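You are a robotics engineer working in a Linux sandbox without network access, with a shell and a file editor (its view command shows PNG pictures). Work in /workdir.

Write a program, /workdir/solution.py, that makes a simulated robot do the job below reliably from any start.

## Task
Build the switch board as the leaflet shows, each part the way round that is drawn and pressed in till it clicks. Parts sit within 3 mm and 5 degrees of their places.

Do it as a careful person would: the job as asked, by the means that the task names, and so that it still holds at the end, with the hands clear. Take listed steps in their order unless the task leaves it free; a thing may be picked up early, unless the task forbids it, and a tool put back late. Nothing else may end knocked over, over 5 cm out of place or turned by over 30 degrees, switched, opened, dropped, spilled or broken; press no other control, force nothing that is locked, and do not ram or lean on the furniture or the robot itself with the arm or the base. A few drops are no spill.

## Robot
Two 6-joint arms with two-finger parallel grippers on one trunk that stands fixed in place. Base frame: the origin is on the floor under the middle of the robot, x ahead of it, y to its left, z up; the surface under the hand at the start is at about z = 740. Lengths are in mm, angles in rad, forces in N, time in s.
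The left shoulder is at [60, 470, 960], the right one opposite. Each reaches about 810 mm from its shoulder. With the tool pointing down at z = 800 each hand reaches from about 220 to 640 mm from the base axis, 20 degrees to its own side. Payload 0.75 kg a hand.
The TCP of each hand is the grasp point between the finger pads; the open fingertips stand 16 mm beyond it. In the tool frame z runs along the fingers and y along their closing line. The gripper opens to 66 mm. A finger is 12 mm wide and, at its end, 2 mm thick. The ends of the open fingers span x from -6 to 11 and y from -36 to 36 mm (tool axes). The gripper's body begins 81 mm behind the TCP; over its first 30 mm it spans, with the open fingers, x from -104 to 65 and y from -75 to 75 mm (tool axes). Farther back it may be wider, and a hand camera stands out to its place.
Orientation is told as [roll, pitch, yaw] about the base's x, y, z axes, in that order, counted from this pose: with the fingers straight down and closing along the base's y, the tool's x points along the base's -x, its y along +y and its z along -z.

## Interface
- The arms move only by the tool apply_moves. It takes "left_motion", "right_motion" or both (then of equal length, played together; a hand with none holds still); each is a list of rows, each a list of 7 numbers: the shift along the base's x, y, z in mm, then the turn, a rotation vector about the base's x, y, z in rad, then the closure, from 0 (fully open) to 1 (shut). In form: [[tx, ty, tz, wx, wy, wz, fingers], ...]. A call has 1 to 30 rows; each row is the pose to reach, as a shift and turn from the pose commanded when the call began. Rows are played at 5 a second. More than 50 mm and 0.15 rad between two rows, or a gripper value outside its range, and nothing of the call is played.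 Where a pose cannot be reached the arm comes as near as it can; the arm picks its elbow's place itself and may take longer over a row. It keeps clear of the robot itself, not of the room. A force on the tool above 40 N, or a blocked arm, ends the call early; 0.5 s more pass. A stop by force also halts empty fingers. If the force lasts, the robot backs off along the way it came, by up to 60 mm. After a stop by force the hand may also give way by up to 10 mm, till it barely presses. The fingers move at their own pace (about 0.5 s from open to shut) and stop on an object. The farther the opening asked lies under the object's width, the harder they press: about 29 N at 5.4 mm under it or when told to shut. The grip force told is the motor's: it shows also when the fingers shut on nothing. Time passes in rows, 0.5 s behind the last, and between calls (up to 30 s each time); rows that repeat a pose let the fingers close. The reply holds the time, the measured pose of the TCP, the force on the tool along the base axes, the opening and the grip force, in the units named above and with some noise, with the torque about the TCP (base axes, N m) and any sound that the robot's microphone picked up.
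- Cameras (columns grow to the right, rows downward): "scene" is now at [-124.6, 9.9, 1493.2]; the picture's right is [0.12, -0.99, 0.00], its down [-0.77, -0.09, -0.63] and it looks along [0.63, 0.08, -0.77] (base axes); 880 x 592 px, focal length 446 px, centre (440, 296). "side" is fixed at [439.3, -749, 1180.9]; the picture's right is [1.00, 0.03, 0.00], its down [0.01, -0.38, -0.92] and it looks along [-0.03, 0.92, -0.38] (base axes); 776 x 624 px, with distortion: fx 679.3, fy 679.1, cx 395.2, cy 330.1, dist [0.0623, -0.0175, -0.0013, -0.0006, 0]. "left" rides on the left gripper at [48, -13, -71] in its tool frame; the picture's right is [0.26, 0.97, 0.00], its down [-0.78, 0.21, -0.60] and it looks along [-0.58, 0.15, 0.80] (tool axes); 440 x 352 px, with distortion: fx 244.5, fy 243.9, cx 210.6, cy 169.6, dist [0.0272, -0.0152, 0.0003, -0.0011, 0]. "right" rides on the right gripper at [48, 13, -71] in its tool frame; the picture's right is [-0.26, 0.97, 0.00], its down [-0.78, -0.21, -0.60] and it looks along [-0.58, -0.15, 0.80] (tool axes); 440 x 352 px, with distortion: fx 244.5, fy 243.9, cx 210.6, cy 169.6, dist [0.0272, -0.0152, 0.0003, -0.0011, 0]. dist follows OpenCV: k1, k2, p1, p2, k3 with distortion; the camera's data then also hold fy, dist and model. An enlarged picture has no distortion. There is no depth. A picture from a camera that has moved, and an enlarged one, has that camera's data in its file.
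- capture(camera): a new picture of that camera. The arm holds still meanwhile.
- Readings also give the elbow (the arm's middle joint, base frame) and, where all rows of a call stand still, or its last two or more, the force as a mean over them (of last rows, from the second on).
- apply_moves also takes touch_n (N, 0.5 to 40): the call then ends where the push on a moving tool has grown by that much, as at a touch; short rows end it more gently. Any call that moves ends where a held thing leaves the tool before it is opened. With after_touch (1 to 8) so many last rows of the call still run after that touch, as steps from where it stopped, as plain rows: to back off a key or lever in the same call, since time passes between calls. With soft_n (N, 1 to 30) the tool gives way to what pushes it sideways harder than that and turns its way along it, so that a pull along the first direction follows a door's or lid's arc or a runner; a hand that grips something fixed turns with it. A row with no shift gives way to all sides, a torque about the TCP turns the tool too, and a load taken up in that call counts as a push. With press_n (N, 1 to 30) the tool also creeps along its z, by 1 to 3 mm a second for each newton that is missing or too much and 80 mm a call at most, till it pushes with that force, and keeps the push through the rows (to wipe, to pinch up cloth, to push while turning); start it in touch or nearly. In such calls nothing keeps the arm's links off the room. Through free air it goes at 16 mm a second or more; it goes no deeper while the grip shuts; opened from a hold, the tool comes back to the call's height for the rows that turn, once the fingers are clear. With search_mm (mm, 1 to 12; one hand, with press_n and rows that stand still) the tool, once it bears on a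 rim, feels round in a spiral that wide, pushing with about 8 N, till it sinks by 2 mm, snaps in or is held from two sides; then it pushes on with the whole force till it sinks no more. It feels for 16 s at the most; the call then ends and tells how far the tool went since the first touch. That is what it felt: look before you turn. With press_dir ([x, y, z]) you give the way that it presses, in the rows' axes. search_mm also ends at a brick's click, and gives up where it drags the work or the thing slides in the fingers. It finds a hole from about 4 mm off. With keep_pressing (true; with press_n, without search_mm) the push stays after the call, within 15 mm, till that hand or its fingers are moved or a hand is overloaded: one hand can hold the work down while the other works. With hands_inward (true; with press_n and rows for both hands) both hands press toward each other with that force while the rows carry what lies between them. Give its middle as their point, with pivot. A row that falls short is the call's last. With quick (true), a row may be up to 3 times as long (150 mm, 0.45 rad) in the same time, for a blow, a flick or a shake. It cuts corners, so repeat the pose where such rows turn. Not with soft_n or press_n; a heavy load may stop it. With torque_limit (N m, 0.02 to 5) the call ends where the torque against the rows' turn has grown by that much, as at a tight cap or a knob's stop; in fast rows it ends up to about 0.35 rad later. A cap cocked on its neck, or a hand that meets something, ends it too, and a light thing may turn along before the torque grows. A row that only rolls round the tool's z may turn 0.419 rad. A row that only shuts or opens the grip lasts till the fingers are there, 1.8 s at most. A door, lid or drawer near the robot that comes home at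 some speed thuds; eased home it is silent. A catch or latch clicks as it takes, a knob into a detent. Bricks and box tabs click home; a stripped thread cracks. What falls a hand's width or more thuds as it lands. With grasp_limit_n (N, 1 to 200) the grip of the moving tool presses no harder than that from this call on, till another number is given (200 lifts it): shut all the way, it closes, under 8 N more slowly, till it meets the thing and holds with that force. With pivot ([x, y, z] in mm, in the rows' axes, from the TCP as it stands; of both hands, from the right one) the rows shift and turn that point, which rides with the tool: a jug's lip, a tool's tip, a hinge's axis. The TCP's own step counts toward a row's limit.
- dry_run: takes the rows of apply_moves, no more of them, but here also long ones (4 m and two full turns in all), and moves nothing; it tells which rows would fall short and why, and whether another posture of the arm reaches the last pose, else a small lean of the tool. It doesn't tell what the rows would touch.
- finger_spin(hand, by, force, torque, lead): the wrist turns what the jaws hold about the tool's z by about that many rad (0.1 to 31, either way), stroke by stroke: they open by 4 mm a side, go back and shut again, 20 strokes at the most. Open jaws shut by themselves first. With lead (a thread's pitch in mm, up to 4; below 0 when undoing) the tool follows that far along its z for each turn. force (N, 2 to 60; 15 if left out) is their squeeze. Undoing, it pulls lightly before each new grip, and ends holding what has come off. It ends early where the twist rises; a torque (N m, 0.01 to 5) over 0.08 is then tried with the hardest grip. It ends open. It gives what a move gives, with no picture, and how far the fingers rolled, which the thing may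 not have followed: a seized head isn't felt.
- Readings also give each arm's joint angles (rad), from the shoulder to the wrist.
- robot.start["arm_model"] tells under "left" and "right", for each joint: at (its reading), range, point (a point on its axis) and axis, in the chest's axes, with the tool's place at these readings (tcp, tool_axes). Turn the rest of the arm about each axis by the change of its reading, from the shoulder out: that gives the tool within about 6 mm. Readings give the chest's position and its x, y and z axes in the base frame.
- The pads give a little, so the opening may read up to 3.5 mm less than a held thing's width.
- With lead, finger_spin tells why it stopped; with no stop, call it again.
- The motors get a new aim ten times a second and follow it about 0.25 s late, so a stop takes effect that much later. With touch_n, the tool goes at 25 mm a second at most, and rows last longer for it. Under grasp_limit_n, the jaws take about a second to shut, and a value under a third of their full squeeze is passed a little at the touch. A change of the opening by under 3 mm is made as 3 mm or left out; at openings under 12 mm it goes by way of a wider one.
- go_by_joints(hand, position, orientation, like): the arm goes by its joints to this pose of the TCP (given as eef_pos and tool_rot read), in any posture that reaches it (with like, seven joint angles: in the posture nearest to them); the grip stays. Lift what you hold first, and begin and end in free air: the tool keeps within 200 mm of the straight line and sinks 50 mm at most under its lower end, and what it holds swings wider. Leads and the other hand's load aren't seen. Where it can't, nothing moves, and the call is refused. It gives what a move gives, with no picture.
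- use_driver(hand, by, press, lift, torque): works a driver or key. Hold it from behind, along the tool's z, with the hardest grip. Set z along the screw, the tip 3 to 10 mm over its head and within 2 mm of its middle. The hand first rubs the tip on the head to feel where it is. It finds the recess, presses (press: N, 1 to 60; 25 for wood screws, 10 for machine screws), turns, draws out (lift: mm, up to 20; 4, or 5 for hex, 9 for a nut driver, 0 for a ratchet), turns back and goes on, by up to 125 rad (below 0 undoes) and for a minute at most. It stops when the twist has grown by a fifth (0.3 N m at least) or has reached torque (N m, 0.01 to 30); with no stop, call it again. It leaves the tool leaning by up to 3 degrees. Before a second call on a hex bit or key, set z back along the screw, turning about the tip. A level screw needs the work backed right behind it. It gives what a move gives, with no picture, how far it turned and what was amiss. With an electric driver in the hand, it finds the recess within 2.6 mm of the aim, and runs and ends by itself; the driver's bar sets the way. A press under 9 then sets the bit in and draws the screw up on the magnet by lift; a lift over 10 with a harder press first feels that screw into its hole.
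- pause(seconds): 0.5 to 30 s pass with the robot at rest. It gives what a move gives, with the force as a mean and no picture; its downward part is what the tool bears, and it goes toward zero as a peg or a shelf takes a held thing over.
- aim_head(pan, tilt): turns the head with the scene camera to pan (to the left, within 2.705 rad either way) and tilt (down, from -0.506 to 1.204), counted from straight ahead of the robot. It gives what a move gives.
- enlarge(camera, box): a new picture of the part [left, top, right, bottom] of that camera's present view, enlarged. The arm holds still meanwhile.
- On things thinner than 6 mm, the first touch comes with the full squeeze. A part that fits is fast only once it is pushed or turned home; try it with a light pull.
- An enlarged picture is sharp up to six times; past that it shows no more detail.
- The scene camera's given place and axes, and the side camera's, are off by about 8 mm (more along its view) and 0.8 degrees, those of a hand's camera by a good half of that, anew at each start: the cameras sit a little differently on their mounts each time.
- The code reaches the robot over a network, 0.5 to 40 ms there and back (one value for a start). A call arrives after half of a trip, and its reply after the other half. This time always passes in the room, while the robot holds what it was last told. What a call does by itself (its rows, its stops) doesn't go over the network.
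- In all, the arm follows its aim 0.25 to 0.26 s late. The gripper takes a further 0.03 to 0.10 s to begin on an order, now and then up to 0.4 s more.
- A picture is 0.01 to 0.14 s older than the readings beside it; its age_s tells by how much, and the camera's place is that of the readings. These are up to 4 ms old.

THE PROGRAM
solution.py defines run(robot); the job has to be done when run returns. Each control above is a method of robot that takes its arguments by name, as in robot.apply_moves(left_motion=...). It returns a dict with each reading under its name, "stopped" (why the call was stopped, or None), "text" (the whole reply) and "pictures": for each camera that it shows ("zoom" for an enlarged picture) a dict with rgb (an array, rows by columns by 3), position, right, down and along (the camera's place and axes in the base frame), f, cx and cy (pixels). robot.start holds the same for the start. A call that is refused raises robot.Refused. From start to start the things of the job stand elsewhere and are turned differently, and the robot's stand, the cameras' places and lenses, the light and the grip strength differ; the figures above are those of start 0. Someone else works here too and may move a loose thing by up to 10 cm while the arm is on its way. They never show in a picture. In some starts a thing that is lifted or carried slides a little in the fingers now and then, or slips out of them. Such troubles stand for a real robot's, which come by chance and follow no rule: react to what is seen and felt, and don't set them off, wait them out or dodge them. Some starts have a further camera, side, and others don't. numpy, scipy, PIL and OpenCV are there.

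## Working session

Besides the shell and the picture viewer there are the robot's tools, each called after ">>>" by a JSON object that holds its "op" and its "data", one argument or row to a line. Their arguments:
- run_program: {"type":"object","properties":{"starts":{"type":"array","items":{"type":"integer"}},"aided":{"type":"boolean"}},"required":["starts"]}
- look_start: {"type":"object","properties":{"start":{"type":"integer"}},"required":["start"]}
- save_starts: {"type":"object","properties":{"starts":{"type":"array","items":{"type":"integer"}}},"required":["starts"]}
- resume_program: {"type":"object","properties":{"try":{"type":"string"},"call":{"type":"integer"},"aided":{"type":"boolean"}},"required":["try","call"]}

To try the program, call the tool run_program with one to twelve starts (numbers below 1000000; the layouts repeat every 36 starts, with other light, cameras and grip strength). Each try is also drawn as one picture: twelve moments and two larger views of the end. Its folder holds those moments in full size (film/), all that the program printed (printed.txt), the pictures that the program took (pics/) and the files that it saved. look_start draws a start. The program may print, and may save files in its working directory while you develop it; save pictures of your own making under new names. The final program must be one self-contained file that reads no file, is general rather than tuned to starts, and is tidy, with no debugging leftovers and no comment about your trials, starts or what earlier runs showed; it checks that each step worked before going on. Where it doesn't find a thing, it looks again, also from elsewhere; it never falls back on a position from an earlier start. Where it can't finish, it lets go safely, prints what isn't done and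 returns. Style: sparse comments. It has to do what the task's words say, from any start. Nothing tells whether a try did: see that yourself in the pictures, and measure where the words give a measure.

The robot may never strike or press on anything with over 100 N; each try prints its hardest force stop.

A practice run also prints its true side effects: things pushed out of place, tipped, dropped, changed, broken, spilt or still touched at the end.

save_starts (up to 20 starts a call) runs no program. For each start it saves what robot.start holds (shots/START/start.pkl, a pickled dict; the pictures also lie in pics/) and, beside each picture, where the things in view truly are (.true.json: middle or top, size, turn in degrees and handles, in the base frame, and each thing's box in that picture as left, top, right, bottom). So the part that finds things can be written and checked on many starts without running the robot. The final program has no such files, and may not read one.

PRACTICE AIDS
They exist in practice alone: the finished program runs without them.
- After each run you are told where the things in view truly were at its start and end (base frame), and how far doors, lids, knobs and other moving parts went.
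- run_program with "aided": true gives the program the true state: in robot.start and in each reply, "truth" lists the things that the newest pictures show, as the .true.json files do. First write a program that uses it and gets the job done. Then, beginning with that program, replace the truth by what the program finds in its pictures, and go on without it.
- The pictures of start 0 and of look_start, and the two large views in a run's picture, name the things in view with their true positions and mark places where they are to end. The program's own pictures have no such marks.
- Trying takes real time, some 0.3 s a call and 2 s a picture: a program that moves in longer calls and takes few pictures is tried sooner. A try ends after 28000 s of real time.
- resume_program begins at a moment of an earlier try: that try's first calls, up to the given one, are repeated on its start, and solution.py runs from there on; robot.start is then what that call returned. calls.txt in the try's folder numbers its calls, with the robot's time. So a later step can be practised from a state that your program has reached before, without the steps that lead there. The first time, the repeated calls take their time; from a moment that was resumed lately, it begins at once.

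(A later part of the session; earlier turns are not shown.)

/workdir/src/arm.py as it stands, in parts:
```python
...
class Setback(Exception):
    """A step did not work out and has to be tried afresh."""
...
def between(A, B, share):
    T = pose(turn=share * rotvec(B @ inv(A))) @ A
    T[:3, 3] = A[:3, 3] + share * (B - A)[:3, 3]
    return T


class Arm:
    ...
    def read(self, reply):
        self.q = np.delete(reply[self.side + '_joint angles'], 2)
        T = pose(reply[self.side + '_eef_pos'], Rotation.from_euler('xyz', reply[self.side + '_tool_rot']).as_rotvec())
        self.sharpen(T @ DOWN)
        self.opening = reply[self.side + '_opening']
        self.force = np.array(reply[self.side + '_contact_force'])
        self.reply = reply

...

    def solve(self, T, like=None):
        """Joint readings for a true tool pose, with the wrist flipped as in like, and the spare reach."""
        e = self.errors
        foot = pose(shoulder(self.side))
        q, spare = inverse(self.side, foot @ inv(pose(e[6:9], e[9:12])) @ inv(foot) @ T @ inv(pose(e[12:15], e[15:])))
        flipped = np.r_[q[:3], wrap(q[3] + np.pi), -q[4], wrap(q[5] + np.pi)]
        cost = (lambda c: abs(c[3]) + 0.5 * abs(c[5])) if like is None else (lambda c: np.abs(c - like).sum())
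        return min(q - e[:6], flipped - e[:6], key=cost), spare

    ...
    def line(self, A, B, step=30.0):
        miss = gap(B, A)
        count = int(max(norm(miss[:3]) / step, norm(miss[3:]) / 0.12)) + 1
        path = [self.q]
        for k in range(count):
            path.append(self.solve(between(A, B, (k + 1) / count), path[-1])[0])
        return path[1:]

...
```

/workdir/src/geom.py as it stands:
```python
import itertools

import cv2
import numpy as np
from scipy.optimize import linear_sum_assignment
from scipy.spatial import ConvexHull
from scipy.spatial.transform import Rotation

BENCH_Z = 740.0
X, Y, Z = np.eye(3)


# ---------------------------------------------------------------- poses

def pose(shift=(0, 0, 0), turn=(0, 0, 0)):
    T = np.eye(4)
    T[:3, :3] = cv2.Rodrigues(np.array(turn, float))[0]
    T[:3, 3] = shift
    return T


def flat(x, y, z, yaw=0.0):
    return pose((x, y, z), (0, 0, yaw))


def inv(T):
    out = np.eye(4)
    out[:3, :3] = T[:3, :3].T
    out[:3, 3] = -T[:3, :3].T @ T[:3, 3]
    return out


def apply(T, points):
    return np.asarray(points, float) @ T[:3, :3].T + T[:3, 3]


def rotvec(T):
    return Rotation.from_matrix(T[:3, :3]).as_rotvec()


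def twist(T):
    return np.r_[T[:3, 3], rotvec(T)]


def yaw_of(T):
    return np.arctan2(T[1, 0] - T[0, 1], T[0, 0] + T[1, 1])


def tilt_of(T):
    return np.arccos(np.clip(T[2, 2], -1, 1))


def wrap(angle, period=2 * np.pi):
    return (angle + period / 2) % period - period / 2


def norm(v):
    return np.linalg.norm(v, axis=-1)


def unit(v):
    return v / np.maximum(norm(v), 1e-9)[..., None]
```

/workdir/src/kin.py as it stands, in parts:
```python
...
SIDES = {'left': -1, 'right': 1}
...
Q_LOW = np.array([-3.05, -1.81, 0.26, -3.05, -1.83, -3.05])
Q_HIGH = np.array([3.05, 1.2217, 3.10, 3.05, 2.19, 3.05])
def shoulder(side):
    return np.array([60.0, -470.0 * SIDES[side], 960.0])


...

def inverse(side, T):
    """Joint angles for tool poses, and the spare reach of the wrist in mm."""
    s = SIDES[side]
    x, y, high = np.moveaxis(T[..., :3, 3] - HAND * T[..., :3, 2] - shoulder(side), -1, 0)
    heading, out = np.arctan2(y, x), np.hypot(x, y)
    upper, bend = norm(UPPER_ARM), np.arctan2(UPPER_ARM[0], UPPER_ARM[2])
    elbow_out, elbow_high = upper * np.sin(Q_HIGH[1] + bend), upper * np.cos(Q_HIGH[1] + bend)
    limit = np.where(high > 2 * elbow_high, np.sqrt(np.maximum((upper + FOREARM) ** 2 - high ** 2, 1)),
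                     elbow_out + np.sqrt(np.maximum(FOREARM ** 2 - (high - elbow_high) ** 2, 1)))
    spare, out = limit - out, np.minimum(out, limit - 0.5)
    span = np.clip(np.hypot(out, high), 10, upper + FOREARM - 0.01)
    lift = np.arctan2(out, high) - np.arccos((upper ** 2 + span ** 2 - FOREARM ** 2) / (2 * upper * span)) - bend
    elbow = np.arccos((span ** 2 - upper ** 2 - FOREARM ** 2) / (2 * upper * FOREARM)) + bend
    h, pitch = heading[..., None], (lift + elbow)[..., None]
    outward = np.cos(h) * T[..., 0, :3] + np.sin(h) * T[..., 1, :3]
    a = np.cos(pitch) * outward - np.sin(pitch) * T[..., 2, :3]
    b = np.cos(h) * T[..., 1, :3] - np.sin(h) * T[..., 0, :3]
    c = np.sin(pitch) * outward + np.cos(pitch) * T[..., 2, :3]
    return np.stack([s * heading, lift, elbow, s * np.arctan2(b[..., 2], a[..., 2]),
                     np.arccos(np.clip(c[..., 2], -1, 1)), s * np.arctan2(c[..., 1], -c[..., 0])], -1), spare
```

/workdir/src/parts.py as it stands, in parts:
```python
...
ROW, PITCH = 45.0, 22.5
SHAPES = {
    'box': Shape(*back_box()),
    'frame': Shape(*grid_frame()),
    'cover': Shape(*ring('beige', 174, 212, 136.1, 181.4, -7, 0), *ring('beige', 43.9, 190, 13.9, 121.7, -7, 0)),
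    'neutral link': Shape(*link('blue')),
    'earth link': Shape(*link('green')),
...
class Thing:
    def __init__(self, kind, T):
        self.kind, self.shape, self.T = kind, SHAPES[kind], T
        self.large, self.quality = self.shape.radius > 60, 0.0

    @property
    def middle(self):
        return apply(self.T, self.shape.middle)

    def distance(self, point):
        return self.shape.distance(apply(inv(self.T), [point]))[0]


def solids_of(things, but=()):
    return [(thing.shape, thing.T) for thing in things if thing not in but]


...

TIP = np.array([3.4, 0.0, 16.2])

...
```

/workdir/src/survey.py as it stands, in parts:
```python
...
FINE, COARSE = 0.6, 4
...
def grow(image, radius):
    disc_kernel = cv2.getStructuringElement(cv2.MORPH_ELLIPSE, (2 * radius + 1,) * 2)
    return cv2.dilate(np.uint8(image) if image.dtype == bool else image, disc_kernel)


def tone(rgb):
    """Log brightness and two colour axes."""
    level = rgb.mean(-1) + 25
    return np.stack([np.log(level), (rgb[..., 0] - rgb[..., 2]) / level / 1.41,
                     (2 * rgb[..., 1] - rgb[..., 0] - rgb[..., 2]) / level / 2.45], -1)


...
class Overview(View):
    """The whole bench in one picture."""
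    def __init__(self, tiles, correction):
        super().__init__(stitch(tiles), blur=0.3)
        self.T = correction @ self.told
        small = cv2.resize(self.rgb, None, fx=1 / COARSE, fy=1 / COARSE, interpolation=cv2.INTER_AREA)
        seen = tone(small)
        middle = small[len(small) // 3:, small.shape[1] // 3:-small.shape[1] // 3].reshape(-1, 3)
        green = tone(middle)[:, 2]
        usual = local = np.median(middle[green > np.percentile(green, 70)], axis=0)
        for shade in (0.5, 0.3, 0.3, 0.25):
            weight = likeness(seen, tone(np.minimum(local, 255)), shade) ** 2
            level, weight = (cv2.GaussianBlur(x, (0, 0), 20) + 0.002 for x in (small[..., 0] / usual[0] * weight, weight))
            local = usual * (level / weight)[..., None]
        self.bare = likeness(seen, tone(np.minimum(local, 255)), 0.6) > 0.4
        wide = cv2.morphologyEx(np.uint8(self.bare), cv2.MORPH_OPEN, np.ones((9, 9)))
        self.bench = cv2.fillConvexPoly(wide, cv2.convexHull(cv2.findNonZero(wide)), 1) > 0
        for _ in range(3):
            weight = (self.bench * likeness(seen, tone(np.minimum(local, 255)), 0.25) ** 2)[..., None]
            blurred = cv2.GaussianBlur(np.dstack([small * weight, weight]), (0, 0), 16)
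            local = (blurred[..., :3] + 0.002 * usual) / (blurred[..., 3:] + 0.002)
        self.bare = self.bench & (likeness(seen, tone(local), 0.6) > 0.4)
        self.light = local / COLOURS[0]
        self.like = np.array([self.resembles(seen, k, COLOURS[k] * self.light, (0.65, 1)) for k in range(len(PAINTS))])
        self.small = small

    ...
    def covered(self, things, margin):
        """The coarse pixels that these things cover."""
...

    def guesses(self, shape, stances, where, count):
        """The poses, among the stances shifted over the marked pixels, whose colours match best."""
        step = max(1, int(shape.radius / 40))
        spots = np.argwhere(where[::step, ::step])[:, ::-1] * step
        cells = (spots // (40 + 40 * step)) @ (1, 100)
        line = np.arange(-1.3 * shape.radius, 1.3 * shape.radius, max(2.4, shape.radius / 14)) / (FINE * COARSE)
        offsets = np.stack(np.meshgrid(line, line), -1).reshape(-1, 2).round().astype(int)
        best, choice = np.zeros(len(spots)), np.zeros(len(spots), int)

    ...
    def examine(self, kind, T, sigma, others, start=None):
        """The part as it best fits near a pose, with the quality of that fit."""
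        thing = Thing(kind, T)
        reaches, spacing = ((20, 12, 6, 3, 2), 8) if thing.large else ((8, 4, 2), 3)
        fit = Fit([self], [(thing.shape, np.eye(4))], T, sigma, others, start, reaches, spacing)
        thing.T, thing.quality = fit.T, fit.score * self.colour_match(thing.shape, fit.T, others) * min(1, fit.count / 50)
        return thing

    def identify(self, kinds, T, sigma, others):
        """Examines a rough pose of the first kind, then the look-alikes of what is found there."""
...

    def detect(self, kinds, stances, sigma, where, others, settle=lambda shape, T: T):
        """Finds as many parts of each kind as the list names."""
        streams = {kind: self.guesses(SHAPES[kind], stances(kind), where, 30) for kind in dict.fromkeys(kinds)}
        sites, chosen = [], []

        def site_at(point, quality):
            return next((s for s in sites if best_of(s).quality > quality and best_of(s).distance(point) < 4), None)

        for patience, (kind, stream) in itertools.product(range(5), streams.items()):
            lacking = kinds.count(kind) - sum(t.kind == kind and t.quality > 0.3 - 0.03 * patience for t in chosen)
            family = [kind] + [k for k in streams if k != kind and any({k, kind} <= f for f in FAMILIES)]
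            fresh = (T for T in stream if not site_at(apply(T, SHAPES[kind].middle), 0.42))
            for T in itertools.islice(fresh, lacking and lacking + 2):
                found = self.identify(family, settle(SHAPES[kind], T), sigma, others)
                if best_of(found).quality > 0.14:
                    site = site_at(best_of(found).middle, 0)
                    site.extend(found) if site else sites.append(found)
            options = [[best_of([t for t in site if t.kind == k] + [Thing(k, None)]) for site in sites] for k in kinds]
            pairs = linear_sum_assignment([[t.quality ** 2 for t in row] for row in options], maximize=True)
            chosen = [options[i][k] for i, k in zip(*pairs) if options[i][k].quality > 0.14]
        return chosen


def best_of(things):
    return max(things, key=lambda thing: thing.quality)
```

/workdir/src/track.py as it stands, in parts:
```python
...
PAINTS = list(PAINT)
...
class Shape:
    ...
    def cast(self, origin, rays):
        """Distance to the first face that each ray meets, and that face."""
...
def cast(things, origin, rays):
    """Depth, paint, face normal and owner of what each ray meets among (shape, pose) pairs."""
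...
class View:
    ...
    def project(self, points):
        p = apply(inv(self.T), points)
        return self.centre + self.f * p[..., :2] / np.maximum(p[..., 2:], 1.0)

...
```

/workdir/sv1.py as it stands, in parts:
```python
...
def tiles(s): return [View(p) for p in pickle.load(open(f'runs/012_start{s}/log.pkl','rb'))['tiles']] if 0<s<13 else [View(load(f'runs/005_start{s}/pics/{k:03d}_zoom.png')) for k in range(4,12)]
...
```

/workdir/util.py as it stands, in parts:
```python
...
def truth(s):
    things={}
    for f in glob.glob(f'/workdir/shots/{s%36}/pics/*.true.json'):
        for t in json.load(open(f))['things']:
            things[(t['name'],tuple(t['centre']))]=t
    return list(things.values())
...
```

```bash
cd /workdir && cat > src/world.py <<'E'
from survey import *


# ---------------------------------------------------------------- what lies where

CELL, MAP_CORNER = 2.0, np.array([-100.0, -900.0])
MAP = MAP_CORNER + CELL * np.moveaxis(np.mgrid[:550, :900], 0, -1)
BATTEN_Z = BENCH_Z + 14
SIDES_UP = [pose(turn=np.pi / 2 * axis) for axis in (0 * X, X, -X, Y, -Y, 2 * X)]


def cell_of(points):
    index = ((points[..., :2] - np.float32(MAP_CORNER)) / CELL + 0.5).astype(np.int32)
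    return np.clip(index[..., 0], 0, len(MAP) - 1) * MAP.shape[1] + np.clip(index[..., 1], 0, MAP.shape[1] - 1)


def stances(shape, sides_up, count, span=2 * np.pi, floor=BENCH_Z):
    """Poses in which a shape stands on the floor, with its middle over the origin."""
    standing = [pose(np.r_[-apply(side, shape.middle)[:2], floor - apply(side, shape.corners)[:, 2].min()]) @ side
                for side in sides_up]
    if 0 <= shape.low[2] < 1:
        standing[0][2, 3] = floor
    return [flat(0, 0, 0, k * span / count) @ T for T in standing for k in range(count)]


def heights(solids):
    """Map of the tops of convex solids."""
    layer = np.full(MAP.shape[:2], BENCH_Z, np.float32)
    for points in sorted(solids, key=lambda p: p[:, 2].max()):
        outline = cv2.convexHull(np.int32(16 * (points[:, 1::-1] - MAP_CORNER[::-1]) / CELL))
        cv2.fillConvexPoly(layer, outline, float(points[:, 2].max()), shift=4)
    return layer


def room_in(free):
    return CELL * cv2.distanceTransform(np.uint8(free), cv2.DIST_L2, 5)


class Terrain:
    """The heights of everything on the bench but one thing."""

    def __init__(self, world, but=None):
        solids = [apply(T, solid) for shape, T in solids_of(world.things, [but]) for solid in shape.solids]
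        self.bench, self.known = world.bench, heights(solids)
        self.height = np.maximum(world.clutter, self.known)
        self.widened = {margin: grow(self.height, int(margin / CELL)) for margin in (0, 4, 12)}

    def clearance(self, points, margin):
        """Least height of each set of points over whatever lies within the margin of them."""
        return (points[..., 2] - self.widened[margin].take(cell_of(points))).min(-1)

    def free_places(self, thing, sides_up):
        """Poses in which a thing could be set down for a new grip."""
        floor = BATTEN_Z if thing.large else BENCH_Z
        room = room_in(self.bench & (self.known == BENCH_Z) & (self.height <= floor))
        size = thing.shape.high - thing.shape.low
        merit = np.minimum(room, thing.shape.radius + 35) - 0.05 * norm(MAP - (350, 0))
        merit[(room < size[:2].min() / 2 + 5) | (MAP[..., 0] > (680 if thing.large else 560))] = -np.inf
        x, y = np.meshgrid(*np.linspace(thing.shape.low, thing.shape.high, 15).T[:2])
        footprint = np.r_[np.c_[x.ravel(), y.ravel(), 0 * x.ravel()], thing.shape.corners]
        places = []
        for _ in range(20):
            if merit.max() > -np.inf:
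                spot = MAP.reshape(-1, 2)[merit.argmax()]
                merit[norm(MAP - spot) < (30 if thing.large else 60)] = -np.inf
                places += [flat(*spot, 0) @ T for T in stances(thing.shape, sides_up, 16, floor=floor)]
        return [T for T in places if room.take(cell_of(apply(T, footprint))).min() > (4 if thing.large else 10)]


class World:
    """The box, the parts and the clutter, in axes that are levelled on the box."""

    def __init__(self):
        self.things, self.fitted = [], []
        self.correction = np.eye(4)

    @property
    def loose(self):
        return [thing for thing in self.things if thing not in self.fitted]

    def missing(self):
        kinds = ['box'] + [step.kind for step in STEPS]
        for thing in self.things:
            kinds.remove(thing.kind)
        return sorted(kinds, key=lambda kind: -SHAPES[kind].radius)

    def survey(self, tiles):
        """Brings the places of the loose parts and the clutter up to date from the head's pictures."""
        view = Overview(tiles, self.correction)
        first = not self.things
        if first:
            self.find_box(view)
        for thing in self.loose:
            seen = view.examine(thing.kind, thing.T, (3, 3, 1, 0.02, 0.02, 0.1), solids_of(self.things, [thing]))
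            if seen.quality > max(0.18, 0.7 * thing.quality):
                thing.T = seen.T
            else:
                self.things.remove(thing)
        self.find_parts(view, SIDES_UP[:1] if first else SIDES_UP)
        self.map_clutter(view)
        return view

    def find_large(self, view, kind, floor, sigma):
        others = solids_of(self.things)
        where = cv2.blur(np.float32(view.bench & ~view.bare), (40, 40)) > 0.4
        turns = stances(SHAPES[kind], SIDES_UP[:1], 24, (2 if kind == 'box' else 1) * np.pi, floor)
        found = [Thing(kind, None)]
        for T in view.guesses(SHAPES[kind], turns, where, 4):
            for start in (T, self.resting(view, SHAPES[kind], T))[:2 if others else 1]:
                if best_of(found).quality < 0.45:
                    found += view.identify([kind], view.examine(kind, start, sigma, others).T, sigma, others)
        return [thing for thing in [best_of(found)] if thing.quality > (0.13 if kind == 'box' else 0.3)]

    def find_box(self, view):
        sigma = (10, 10, 10, 0.02, 0.02, 0.2)
        found = self.find_large(view, 'box', BENCH_Z, sigma)
        if not found:
            raise Setback('the box is not in sight')
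        box = found[0]
        for _ in range(3):
            level = flat(*box.T[:2, 3], BENCH_Z, yaw_of(box.T))
            self.correction = level @ inv(box.T) @ self.correction
            view.T = self.correction @ view.told
            box = view.examine('box', level, sigma, [])
        box.T = level
        self.things, self.fitted = [box], [box]

    def resting(self, view, shape, T):
        """Slides a pose on the bench along the line of sight onto whatever large thing is in the way."""
        eye, middle = view.T[:3, 3], apply(T, shape.middle)
        rays = unit(apply(T, shape.corners) - eye)
        depth, _, normal, owner = cast(solids_of(t for t in self.things if t.large or t in self.fitted), eye, rays)
        level = np.where((owner >= 0) & (normal[:, 2] > 0.8), eye[2] + depth * rays[:, 2], BENCH_Z)
        rise = np.percentile(level, 80 if shape.radius > 60 else 50) - BENCH_Z
        return pose(rise * (eye - middle) / (eye - middle)[2]) @ T

    def find_parts(self, view, sides_up):
        for kind in self.missing():
            if SHAPES[kind].radius > 60:
                self.things += self.find_large(view, kind, BATTEN_Z, (10, 10, 15, 0.08, 0.08, 0.2))
        kinds = [kind for kind in self.missing() if SHAPES[kind].radius < 60]
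        where = (grow(view.bench, 7) > 0) & (cv2.blur(np.float32(view.bare), (5, 5)) < 0.6)
        where &= (grow(view.bare | view.covered(solids_of(self.things), 0), 25) > 0) & view.unexplained(solids_of(self.things))
        upright = len(sides_up) == 1
        turns = {kind: stances(SHAPES[kind], sides_up, 12, np.pi) for kind in kinds}
        sigma = (5, 5, 1, 0.005, 0.005, 0.2) if upright else (4, 4, 4, 0.15, 0.15, 0.15)
        settle = (lambda shape, T: T) if upright else (lambda shape, T: self.resting(view, shape, T))
        self.things += view.detect(kinds, turns, sigma, where, solids_of(self.things), settle)

    def map_clutter(self, view):
        """Estimates the heights of all that is not part of the job from its width."""
        pixels = (view.project(np.dstack([MAP, np.full(MAP.shape[:2], BENCH_Z + 5)])) + 0.5) / COARSE - 0.5

        def on_map(marks):
            return cv2.remap(np.uint8(marks), np.float32(pixels), None, cv2.INTER_NEAREST)

        strange = on_map(view.bench & ~view.bare & ~view.covered(solids_of(self.things), 2))
        strange = cv2.morphologyEx(strange, cv2.MORPH_OPEN, np.ones((4, 4)))
        self.bench = room_in(on_map(view.bench)) > 15
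        height = np.maximum(2.2 * grow(room_in(strange), 8), 22)
        wooden = cv2.blur(np.float32(on_map(view.like[PAINTS.index('pine')] > 0.3)), (11, 11)) > 0.1
        self.clutter = np.where(strange & self.bench, np.where(wooden & (height < 36), BATTEN_Z, BENCH_Z + height), BENCH_Z)
        for thing in self.loose:
            if thing.large:
                corners = apply(thing.T, thing.shape.corners)
                under = grow(heights([corners]), 4) > BENCH_Z
                self.clutter[under] = np.clip(corners[:, 2].min(), BENCH_Z + 1, BATTEN_Z)
        self.clutter[MAP[..., 0] < 160] = 835
        for side in SIDES:
            self.clutter[norm(MAP - shoulder(side)[:2]) < 110] = 1000
E
python3 - <<'E'
t=open('/workdir/src/survey.py').read()
t=t.replace("stances(kind)","stances[kind]").replace(", settle=lambda shape, T: T)",", settle)")
t=t.replace("    def guesses(self","""    def unexplained(self, things):
        \"\"\"The coarse pixels that do not show these things.\"\"\"
        v, u = np.nonzero(self.covered(things, 1))
        paint = cast(things, self.T[:3, 3], self.rays((np.c_[u, v] + 0.5) * COARSE - 0.5))[1]
        explained = np.float32(self.covered([(s, T) for s, T in things if s.radius < 60 and T[2, 3] < BATTEN_Z], 1))
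        explained[v, u] += (paint == 0) | (self.like[paint, v, u] > 0.2)
        return cv2.blur(np.minimum(explained, 1), (5, 5)) < 0.6

    def guesses(self""")
t=t.replace("""        green = tone(middle)[:, 2]
""","""        middle = middle[middle.any(1)]
        green = tone(middle)[:, 2]
""")
open('/workdir/src/survey.py','w').write(t)

t=open('/workdir/src/parts.py').read()
i=t.index("TIP = np.array")
t=t[:i]+'''def symmetries(kind):
    count = {'outlet': 1, 'frame': 1, 'knob': 24}.get(kind, 2)
    return [flat(0, 0, 0, k * 2 * np.pi / count) for k in range(count)]


class Step:
    """A place in the board. Entry and release are the heights over it at which the part engages and is let go."""

    def __init__(self, stage, kind, x, y, z, entry, release):
        self.stage, self.kind, self.place, self.entry, self.release = stage, kind, flat(x, y, z), entry, release
        self.thing, self.done = None, False


FRAME_Z = 55.7


def slot(stage, kind, row, column):
    return Step(stage, kind, row * ROW, column * PITCH, FRAME_Z - 17.8, 17.8, 12)


BACK, FRONT = 1, -1
STEPS = [
    Step(2, 'neutral link', 0, 45, 9.6, 6.8, 2), Step(2, 'earth link', 0, -45, 9.6, 6.8, 2),
    Step(3, 'frame', 0, 0, FRAME_Z, 7, 2),
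    slot(4, 'outlet', BACK, 0), slot(4, 'outlet', BACK, 3), slot(4, 'regulator', FRONT, 0),
    slot(5, 'switch', BACK, 1.5), slot(5, 'switch', BACK, -1.5), slot(5, 'switch', FRONT, 2.5),
    slot(5, 'switch', FRONT, 3.5), slot(5, 'switch', FRONT, -1.5), slot(5, 'switch', FRONT, -3.5),
    slot(6, 'fuse base', BACK, -2.5), slot(6, 'neon', BACK, -3.5),
    slot(6, 'aerial outlet', FRONT, -2.5), slot(6, 'bell push', FRONT, 1.5),
    Step(7, 'fuse carrier', ROW, -2.5 * PITCH, FRAME_Z + 2.7, 8, 3), Step(7, 'knob', -ROW, 0, FRAME_Z + 10.5, 10, 3),
    Step(8, 'cover', 0, 0, FRAME_Z + 7, 11.7, 12),
]


# ---------------------------------------------------------------- the gripper

'''+t[i:]+'''

def finger_points(opening):
    depths = np.r_[0:24:3, 24:70:7]
    return np.array([TIP + (x, side * (opening / 2 + y), -d) for side in (-1, 1) for d in depths
                     for x in (5.05 + 0.199 * d, 0, -5.05 - 0.35 * d) for y in (0.098 * d, 1.42 + 0.454 * d)])


def lattice(low, high):
    return np.array(list(itertools.product(*(np.linspace(a, b, int((b - a) / 17) + 2) for a, b in zip(low, high)))))


HAND_POINTS = np.vstack([lattice(low, high) for low, high in (
    ((-27, -75, -100), (15, 75, -83)), ((30, -21, -80), (54, 21, -66)), ((50, -21, -92), (65, 21, -79)),
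    ((-105, -26, -110), (-60, 26, -94)), ((-117, -26, -130), (-102, 26, -114)), ((-30, -33, -230), (30, 33, -180)))])


def hand(tip, heading, tilt):
    """Tool pose with the fingertips at a point, pointing down but for a tilt toward the heading."""
    return flat(*tip, heading) @ pose(turn=(np.pi - tilt) * Y) @ pose(-TIP)
'''
open('/workdir/src/parts.py','w').write(t)

t=open('/workdir/src/geom.py').read()
t=t.replace("def inv(T):","def raised(T, height):\n    return pose(height * Z) @ T\n\n\ndef inv(T):")
open('/workdir/src/geom.py','w').write(t)

t=open('/workdir/src/arm.py').read()
i=t.index("    def solve(self"); j=t.index("    @property\n    def tool")
t=t[:i]+'''    def solve(self, T):
        """Joint readings for true tool poses, and the spare reach."""
        e = self.errors
        foot = pose(shoulder(self.side))
        local = foot @ inv(pose(e[6:9], e[9:12])) @ inv(foot) @ T @ inv(pose(e[12:15], e[15:]))
        q, spare = inverse(self.side, local, Q_HIGH[1] + e[1])
        return q - e[:6], spare

    def solve_near(self, T, like):
        q = self.solve(T)[0] + self.errors[:6]
        postures = [posture - self.errors[:6] for posture in (q, np.r_[q[:3], q[3] + np.pi, -q[4], q[5] + np.pi])]
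        return like + min((wrap(posture - like) for posture in postures), key=lambda change: np.abs(change).sum())

'''+t[j:]
t=t.replace("self.solve(between(A, B, (k + 1) / count), path[-1])[0]","self.solve_near(between(A, B, (k + 1) / count), path[-1])")
open('/workdir/src/arm.py','w').write(t)
t=open('/workdir/src/kin.py').read()
t=t.replace("def inverse(side, T):","def inverse(side, T, lift_limit):").replace("Q_HIGH[1] + bend","lift_limit + bend")
open('/workdir/src/kin.py','w').write(t)
E
cat > src/plan.py <<'E'
from world import *


# ---------------------------------------------------------------- choosing grips

HOVER = 35.0
REGRIP_COST = 1.0


def handles(kind):
    """Pairs of faces to hold: middle x and y, heading, width, lowest z, room along the faces, cost."""
    across = np.pi / 2
    if kind == 'frame':
        return ([(0, 0, across, 11.4, 2.5, 45, 0)] +
                [(x, y, across, 18.1, -3.7, 8, 1) for x, y in ((74, 67.5), (74, 0), (-74, 0))] +
                [(x, y, 0, 13.9, -3.7, 8, 1.2) for x in (-ROW, ROW) for y in (-95, 95)])
    if kind == 'cover':
        return ([(0, y, across, 43.9, -3.5, 0, 0.3) for y in (-16, 16)] +
                [(77.5, y, across, 19, -3.5, 12, 0.5 + y / 200) for y in (0, 67.5)] +
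                [(-77.5, y, across, 19, -3.5, 0, 0.6) for y in (-15, 15)] +
                [(x, y, 0, 15.3, -3.5, 0, 0.8 if min(x, y) > 0 else 1.1) for x in (-ROW, ROW) for y in (-98.3, 98.3)])
    if kind == 'knob':
        return [(0, 0, 0, 29, 3.5, 0, 0)]
    length, width = (SHAPES[kind].high - SHAPES[kind].low)[:2]
    z = 8.5 if 'link' in kind else 10.5 if kind == 'fuse carrier' else 21
    diagonal = np.hypot(length, width)
    return ([(0, 0, 0, width, z, max(length / 2 - 9, 0), 0.3 * (width > length + 5)),
             (0, 0, across, length, z, max(width / 2 - 9, 0), 0.3 * (length > width + 5))] +
            [(0, 0, s * np.arctan2(length, width), diagonal, z, None, 2.5 + 1.5 * (diagonal > 56)) for s in (-1, 1)])


class Grip:
    """A pose of the tool in a part's axes."""

    def __init__(self, tool, width, cost, by_corners):
        self.tool, self.width, self.cost = tool, width, cost
        self.opening, self.squeeze = min(width + 10, 66), 9 if by_corners else 200
        self.fingers, self.hand = apply(tool, finger_points(self.opening)), apply(tool, HAND_POINTS)


@functools.cache
def grips(kind):
    shape, found = SHAPES[kind], []
    for x, y, heading, width, z, room, cost in handles(kind):
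        tilts = np.radians([0, 15, 30, 40, 48, 55] + [135] * (room is not None and shape.radius < 60))
        for tilt, turn, slide in itertools.product({*tilts, *-tilts}, (0, np.pi), {0, room or 0, -(room or 0)}):
            if slide * tilt <= 0:
                ahead = slide + (6 * np.sin(tilt) * abs(np.sin(tilt)) if room is None or kind == 'knob' else 0)
                height = z + (5 * abs(np.sin(tilt)) if abs(tilt) < 2 else 2)
                tip = apply(flat(x, y, height, heading + turn), ahead * X)
                price = cost + 0.3 * abs(slide) / max(room or 0, 13) + 0.25 * tilt ** 2 + 0.15 * tilt
                found.append(Grip(hand(tip, heading + turn, tilt), width, price, room is None))
    return [grip for grip in found if shape.distance(grip.fingers).min() > 1 and shape.distance(grip.hand).min() > 6]


def strain(arm, tools):
    """How awkward each tool pose is for an arm; infinite where it, or the way down to it, is out of reach."""
    q, spare = arm.solve(np.array([tools, raised(tools, HOVER)]))
    spare = spare.min(0)
    margin = np.minimum(q - Q_LOW, Q_HIGH - q)[..., 3:].min((0, -1))
    margin = np.minimum(margin, np.minimum(q[..., 4] - 0.25, 2.8 - q[..., 2]).min(0))
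    cost = 4 * np.exp(-np.maximum(spare, 0) / 9) + np.exp(-np.maximum(margin, 0) / 0.12) + 0.06 * q[0, ..., 3] ** 2
    return np.where((spare > 3) & (margin > 0.05) & (np.abs(q[0] - q[1]).max(-1) < 0.5), cost, np.inf)


def crowding(terrain, fingers, body):
    """How near the fingers and the hand come to other things; infinite where they would touch."""
    free = (terrain.clearance(fingers, 0) > 0.5) & (terrain.clearance(body, 4) > 5)
    near = np.clip(-terrain.clearance(fingers, 4) / 4, 0, 1) + np.clip(1 - terrain.clearance(body, 12) / 14, 0, 1.5)
    return np.where(free, 0.7 * near, np.inf)


def hold_costs(arms, terrain, poses, options):
    """Cost of holding a part at each pose with each arm and grip."""
    poses = np.array(poses)
    costs = np.stack([strain(arm, poses[:, None] @ np.array([grip.tool for grip in options])) for arm in arms], 1)
    for k, grip in enumerate(options):
        rows = np.flatnonzero(np.isfinite(costs[..., k]).any(1))
        turns, shifts = np.float32(poses[rows, :3, :3].transpose(0, 2, 1)), np.float32(poses[rows, None, :3, 3])
        points = (np.float32(p) @ turns + shifts for p in (grip.fingers, grip.hand))
        costs[rows, :, k] += crowding(terrain, *points)[:, None] + grip.cost / 2
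    return costs.reshape(len(poses), -1)


class Transfer:
    """The next carry on the cheapest way of a thing to its seat: there at once, or to a place for a new grip."""

    def __init__(self, arms, terrain, thing, seat, release, regrip=True):
        options, turns = grips(thing.kind), symmetries(thing.kind)
        leans = [np.eye(4)] + [pose(turn=(x, -0.045, 0)) for x in (-0.045, 0, 0.045) if not thing.large]
        goals = [seat @ lean @ turn for lean in leans for turn in turns]
        starts = [thing.T @ turn for turn in turns]
        taking = hold_costs(arms, terrain, starts, options)
        leaving = hold_costs(arms, terrain, raised(goals, release), options)
        leaving[len(turns):] += 1.5
        final = len(goals)
        if regrip and (taking.min(0) + leaving.min(0)).min() > leaving.min() + REGRIP_COST + 0.4:
            places = terrain.free_places(thing, SIDES_UP[:1] if tilt_of(thing.T) < 0.6 else SIDES_UP[:5])
            if places:
                holding, onward = hold_costs(arms, terrain, places, options), leaving.min(0)
                for _ in range(3):
                    staging = holding + (holding + onward).min(1, keepdims=True) + REGRIP_COST
                    onward = np.minimum(onward, staging.min(0))
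                goals, leaving = goals + places, np.vstack([leaving, staging])
        total = taking.min(0) + leaving.min(0)
        best = total.argmin()
        self.thing, self.cost, self.terrain = thing, total[best], terrain
        self.arm, self.grip = arms[best // len(options)], options[best % len(options)]
        self.start, self.goal = starts[taking[:, best].argmin()], goals[leaving[:, best].argmin()]
        self.final = leaving[:, best].argmin() < final
E
sed -i 's/^import itertools/import functools\nimport itertools/' src/geom.py
cat > mkworld.py <<'E'
from sv1 import *
from plan import *
for s in map(int,sys.argv[1:]):
    t0=time.time(); w=World(); w.survey(tiles(s)); print(s,w.missing(),w.things[0].T[:2,3],round(time.time()-t0),flush=True)
    B=np.array([min((x.T[:2,3] for x in w.things),key=lambda p:norm(p-t['centre'][:2]))-t['centre'][:2] for t in truth(s)]); w.offset=np.median(B,0)
    pickle.dump(w,open(f'tmp/w{s}.pkl','wb'))
E
export OMP_NUM_THREADS=1 OPENBLAS_NUM_THREADS=1; python3 mkworld.py 1 30 8 5 2 3 4 > tmp/a.txt 2>&1 & python3 mkworld.py 6 7 9 10 11 12 13 0 > tmp/b.txt 2>&1; wait; cat tmp/a.txt tmp/b.txt
```

```text
1 [] [493.75 142.53] 25
30 [] [604.58  95.69] 26
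8 [] [550.16 203.85] 21
5 [] [512.11  43.2 ] 24
2 [] [573.98  -3.44] 23
3 [] [500.4   -6.82] 23
4 [] [550.15  -3.61] 24
6 [] [562.28 107.6 ] 25
7 [] [ 511.05 -272.1 ] 30
9 [] [506.14 150.95] 24
10 [] [598.31  21.3 ] 21
11 [] [511.46 138.05] 19
12 [] [551.78  30.69] 25
13 [] [598.7   30.79] 25
0 [] [560.66 141.07] 19
```

```bash
cd /workdir && ls -la . src tmp | head -120 && cat build.py
```

```text
.:
total 184
drwxr-xr-x  8 agent agent  4096 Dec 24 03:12 .
drwxr-xr-x 22 root  root   4096 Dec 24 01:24 ..
-rw-r--r--  1 agent agent  1232 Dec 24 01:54 an1.py
-rw-r--r--  1 agent agent  1454 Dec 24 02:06 an10.py
-rw-r--r--  1 agent agent   591 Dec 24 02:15 an11.py
-rw-r--r--  1 agent agent  1037 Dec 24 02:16 an12.py
-rw-r--r--  1 agent agent   939 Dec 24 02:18 an13.py
-rw-r--r--  1 agent agent  1086 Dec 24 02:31 an14.py
-rw-r--r--  1 agent agent  1552 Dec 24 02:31 an15.py
-rw-r--r--  1 agent agent  1072 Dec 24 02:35 an16.py
-rw-r--r--  1 agent agent   697 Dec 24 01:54 an2.py
-rw-r--r--  1 agent agent  2474 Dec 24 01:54 an3.py
-rw-r--r--  1 agent agent  2835 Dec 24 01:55 an4.py
-rw-r--r--  1 agent agent  1633 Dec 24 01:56 an5.py
-rw-r--r--  1 agent agent   658 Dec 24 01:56 an6.py
-rw-r--r--  1 agent agent  1072 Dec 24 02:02 an7.py
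-rw-r--r--  1 agent agent   821 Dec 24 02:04 an8.py
-rw-r--r--  1 agent agent   634 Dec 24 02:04 an9.py
-rw-r--r--  1 agent agent   235 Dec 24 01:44 build.py
-rw-r--r--  1 agent agent  2520 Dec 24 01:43 bundle.py
-rw-r--r--  1 agent agent  2407 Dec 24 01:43 meas1.py
-rw-r--r--  1 agent agent  4456 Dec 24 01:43 meas2.py
-rw-r--r--  1 agent agent  1351 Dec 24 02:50 meas3.py
-rw-r--r--  1 agent agent   389 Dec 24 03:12 mkworld.py
drwxr-xr-x  2 agent agent  4096 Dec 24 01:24 pics
drwxr-xr-x 32 agent agent  4096 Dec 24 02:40 runs
drwxr-xr-x 38 agent agent  4096 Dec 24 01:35 shots
-rw-r--r--  1 agent agent 33353 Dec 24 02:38 solution.py
drwxr-xr-x  2 agent agent  4096 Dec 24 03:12 src
drwxr-xr-x  3 agent agent  4096 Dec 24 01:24 start0
-rw-r--r--  1 agent agent  1204 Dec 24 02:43 sv1.py
-rw-r--r--  1 agent agent  1983 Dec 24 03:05 sv2.py
-rw-r--r--  1 agent agent   726 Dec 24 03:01 sv3.py
-rw-r--r--  1 agent agent  1637 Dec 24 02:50 sv4.py
drwxr-xr-x  2 agent agent  4096 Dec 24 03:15 tmp
-rw-r--r--  1 agent agent  1625 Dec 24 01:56 util.py

src:
total 128
drwxr-xr-x 2 agent agent  4096 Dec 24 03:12 .
drwxr-xr-x 8 agent agent  4096 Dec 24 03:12 ..
-rw-r--r-- 1 agent agent  9312 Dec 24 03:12 arm.py
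-rw-r--r-- 1 agent agent  8707 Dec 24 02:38 arm_old.py
-rw-r--r-- 1 agent agent  1271 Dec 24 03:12 geom.py
-rw-r--r-- 1 agent agent  2590 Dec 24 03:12 kin.py
-rw-r--r-- 1 agent agent  6959 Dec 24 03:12 parts.py
-rw-r--r-- 1 agent agent  6153 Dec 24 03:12 plan.py
-rw-r--r-- 1 agent agent 11037 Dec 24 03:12 survey.py
-rw-r--r-- 1 agent agent 12742 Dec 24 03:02 track.py
-rw-r--r-- 1 agent agent  3363 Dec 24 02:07 w0.py
-rw-r--r-- 1 agent agent  8607 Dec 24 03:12 world.py
-rw-r--r-- 1 agent agent  2024 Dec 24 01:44 x1.py
-rw-r--r-- 1 agent agent  2246 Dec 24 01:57 x2.py
-rw-r--r-- 1 agent agent  3947 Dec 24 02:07 x3.py
-rw-r--r-- 1 agent agent  4238 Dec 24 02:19 x4.py
-rw-r--r-- 1 agent agent  1777 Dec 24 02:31 x5.py
-rw-r--r-- 1 agent agent  1082 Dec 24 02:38 x6.py

tmp:
total 58124
drwxr-xr-x 2 agent agent    4096 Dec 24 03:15 .
drwxr-xr-x 8 agent agent    4096 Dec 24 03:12 ..
-rw-r--r-- 1 agent agent  154404 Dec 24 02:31 a.png
-rw-r--r-- 1 agent agent     169 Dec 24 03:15 a.txt
-rw-r--r-- 1 agent agent 3897887 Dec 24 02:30 b.png
-rw-r--r-- 1 agent agent     198 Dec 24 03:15 b.txt
-rw-r--r-- 1 agent agent  930523 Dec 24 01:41 c.png
-rw-r--r-- 1 agent agent     457 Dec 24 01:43 cal0.pkl
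-rw-r--r-- 1 agent agent  534470 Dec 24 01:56 err.pkl
-rw-r--r-- 1 agent agent  990158 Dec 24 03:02 m.png
-rw-r--r-- 1 agent agent 5699009 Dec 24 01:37 m0.png
-rw-r--r-- 1 agent agent 5785550 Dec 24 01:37 m1.png
-rw-r--r-- 1 agent agent 1663935 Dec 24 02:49 m2.png
-rw-r--r-- 1 agent agent    7577 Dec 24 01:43 meas2.pkl
-rw-r--r-- 1 agent agent 2652445 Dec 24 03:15 w0.pkl
-rw-r--r-- 1 agent agent 2652445 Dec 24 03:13 w1.pkl
-rw-r--r-- 1 agent agent 2652445 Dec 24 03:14 w10.pkl
-rw-r--r-- 1 agent agent 2652445 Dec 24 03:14 w11.pkl
-rw-r--r-- 1 agent agent 2652445 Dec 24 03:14 w12.pkl
-rw-r--r-- 1 agent agent 2652445 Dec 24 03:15 w13.pkl
-rw-r--r-- 1 agent agent 2652445 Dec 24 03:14 w2.pkl
-rw-r--r-- 1 agent agent 2652445 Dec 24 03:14 w3.pkl
-rw-r--r-- 1 agent agent 2652445 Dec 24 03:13 w30.pkl
-rw-r--r-- 1 agent agent 2652445 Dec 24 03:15 w4.pkl
-rw-r--r-- 1 agent agent 2652445 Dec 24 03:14 w5.pkl
-rw-r--r-- 1 agent agent 2652445 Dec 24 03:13 w6.pkl
-rw-r--r-- 1 agent agent 2652445 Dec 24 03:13 w7.pkl
-rw-r--r-- 1 agent agent 2652445 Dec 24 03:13 w8.pkl
-rw-r--r-- 1 agent agent 2652445 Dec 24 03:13 w9.pkl
-rw-r--r-- 1 agent agent    3523 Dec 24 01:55 world0.pkl
import sys,re
out=''
for n in sys.argv[1:]:
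    t=open(f'/workdir/src/{n}.py').read()
    t=re.sub(r'^from \w+ import \*\n','',t,flags=re.M)
    out+=t.strip('\n')+'\n\n\n'
open('/workdir/solution.py','w').write(out.rstrip('\n')+'\n')
```

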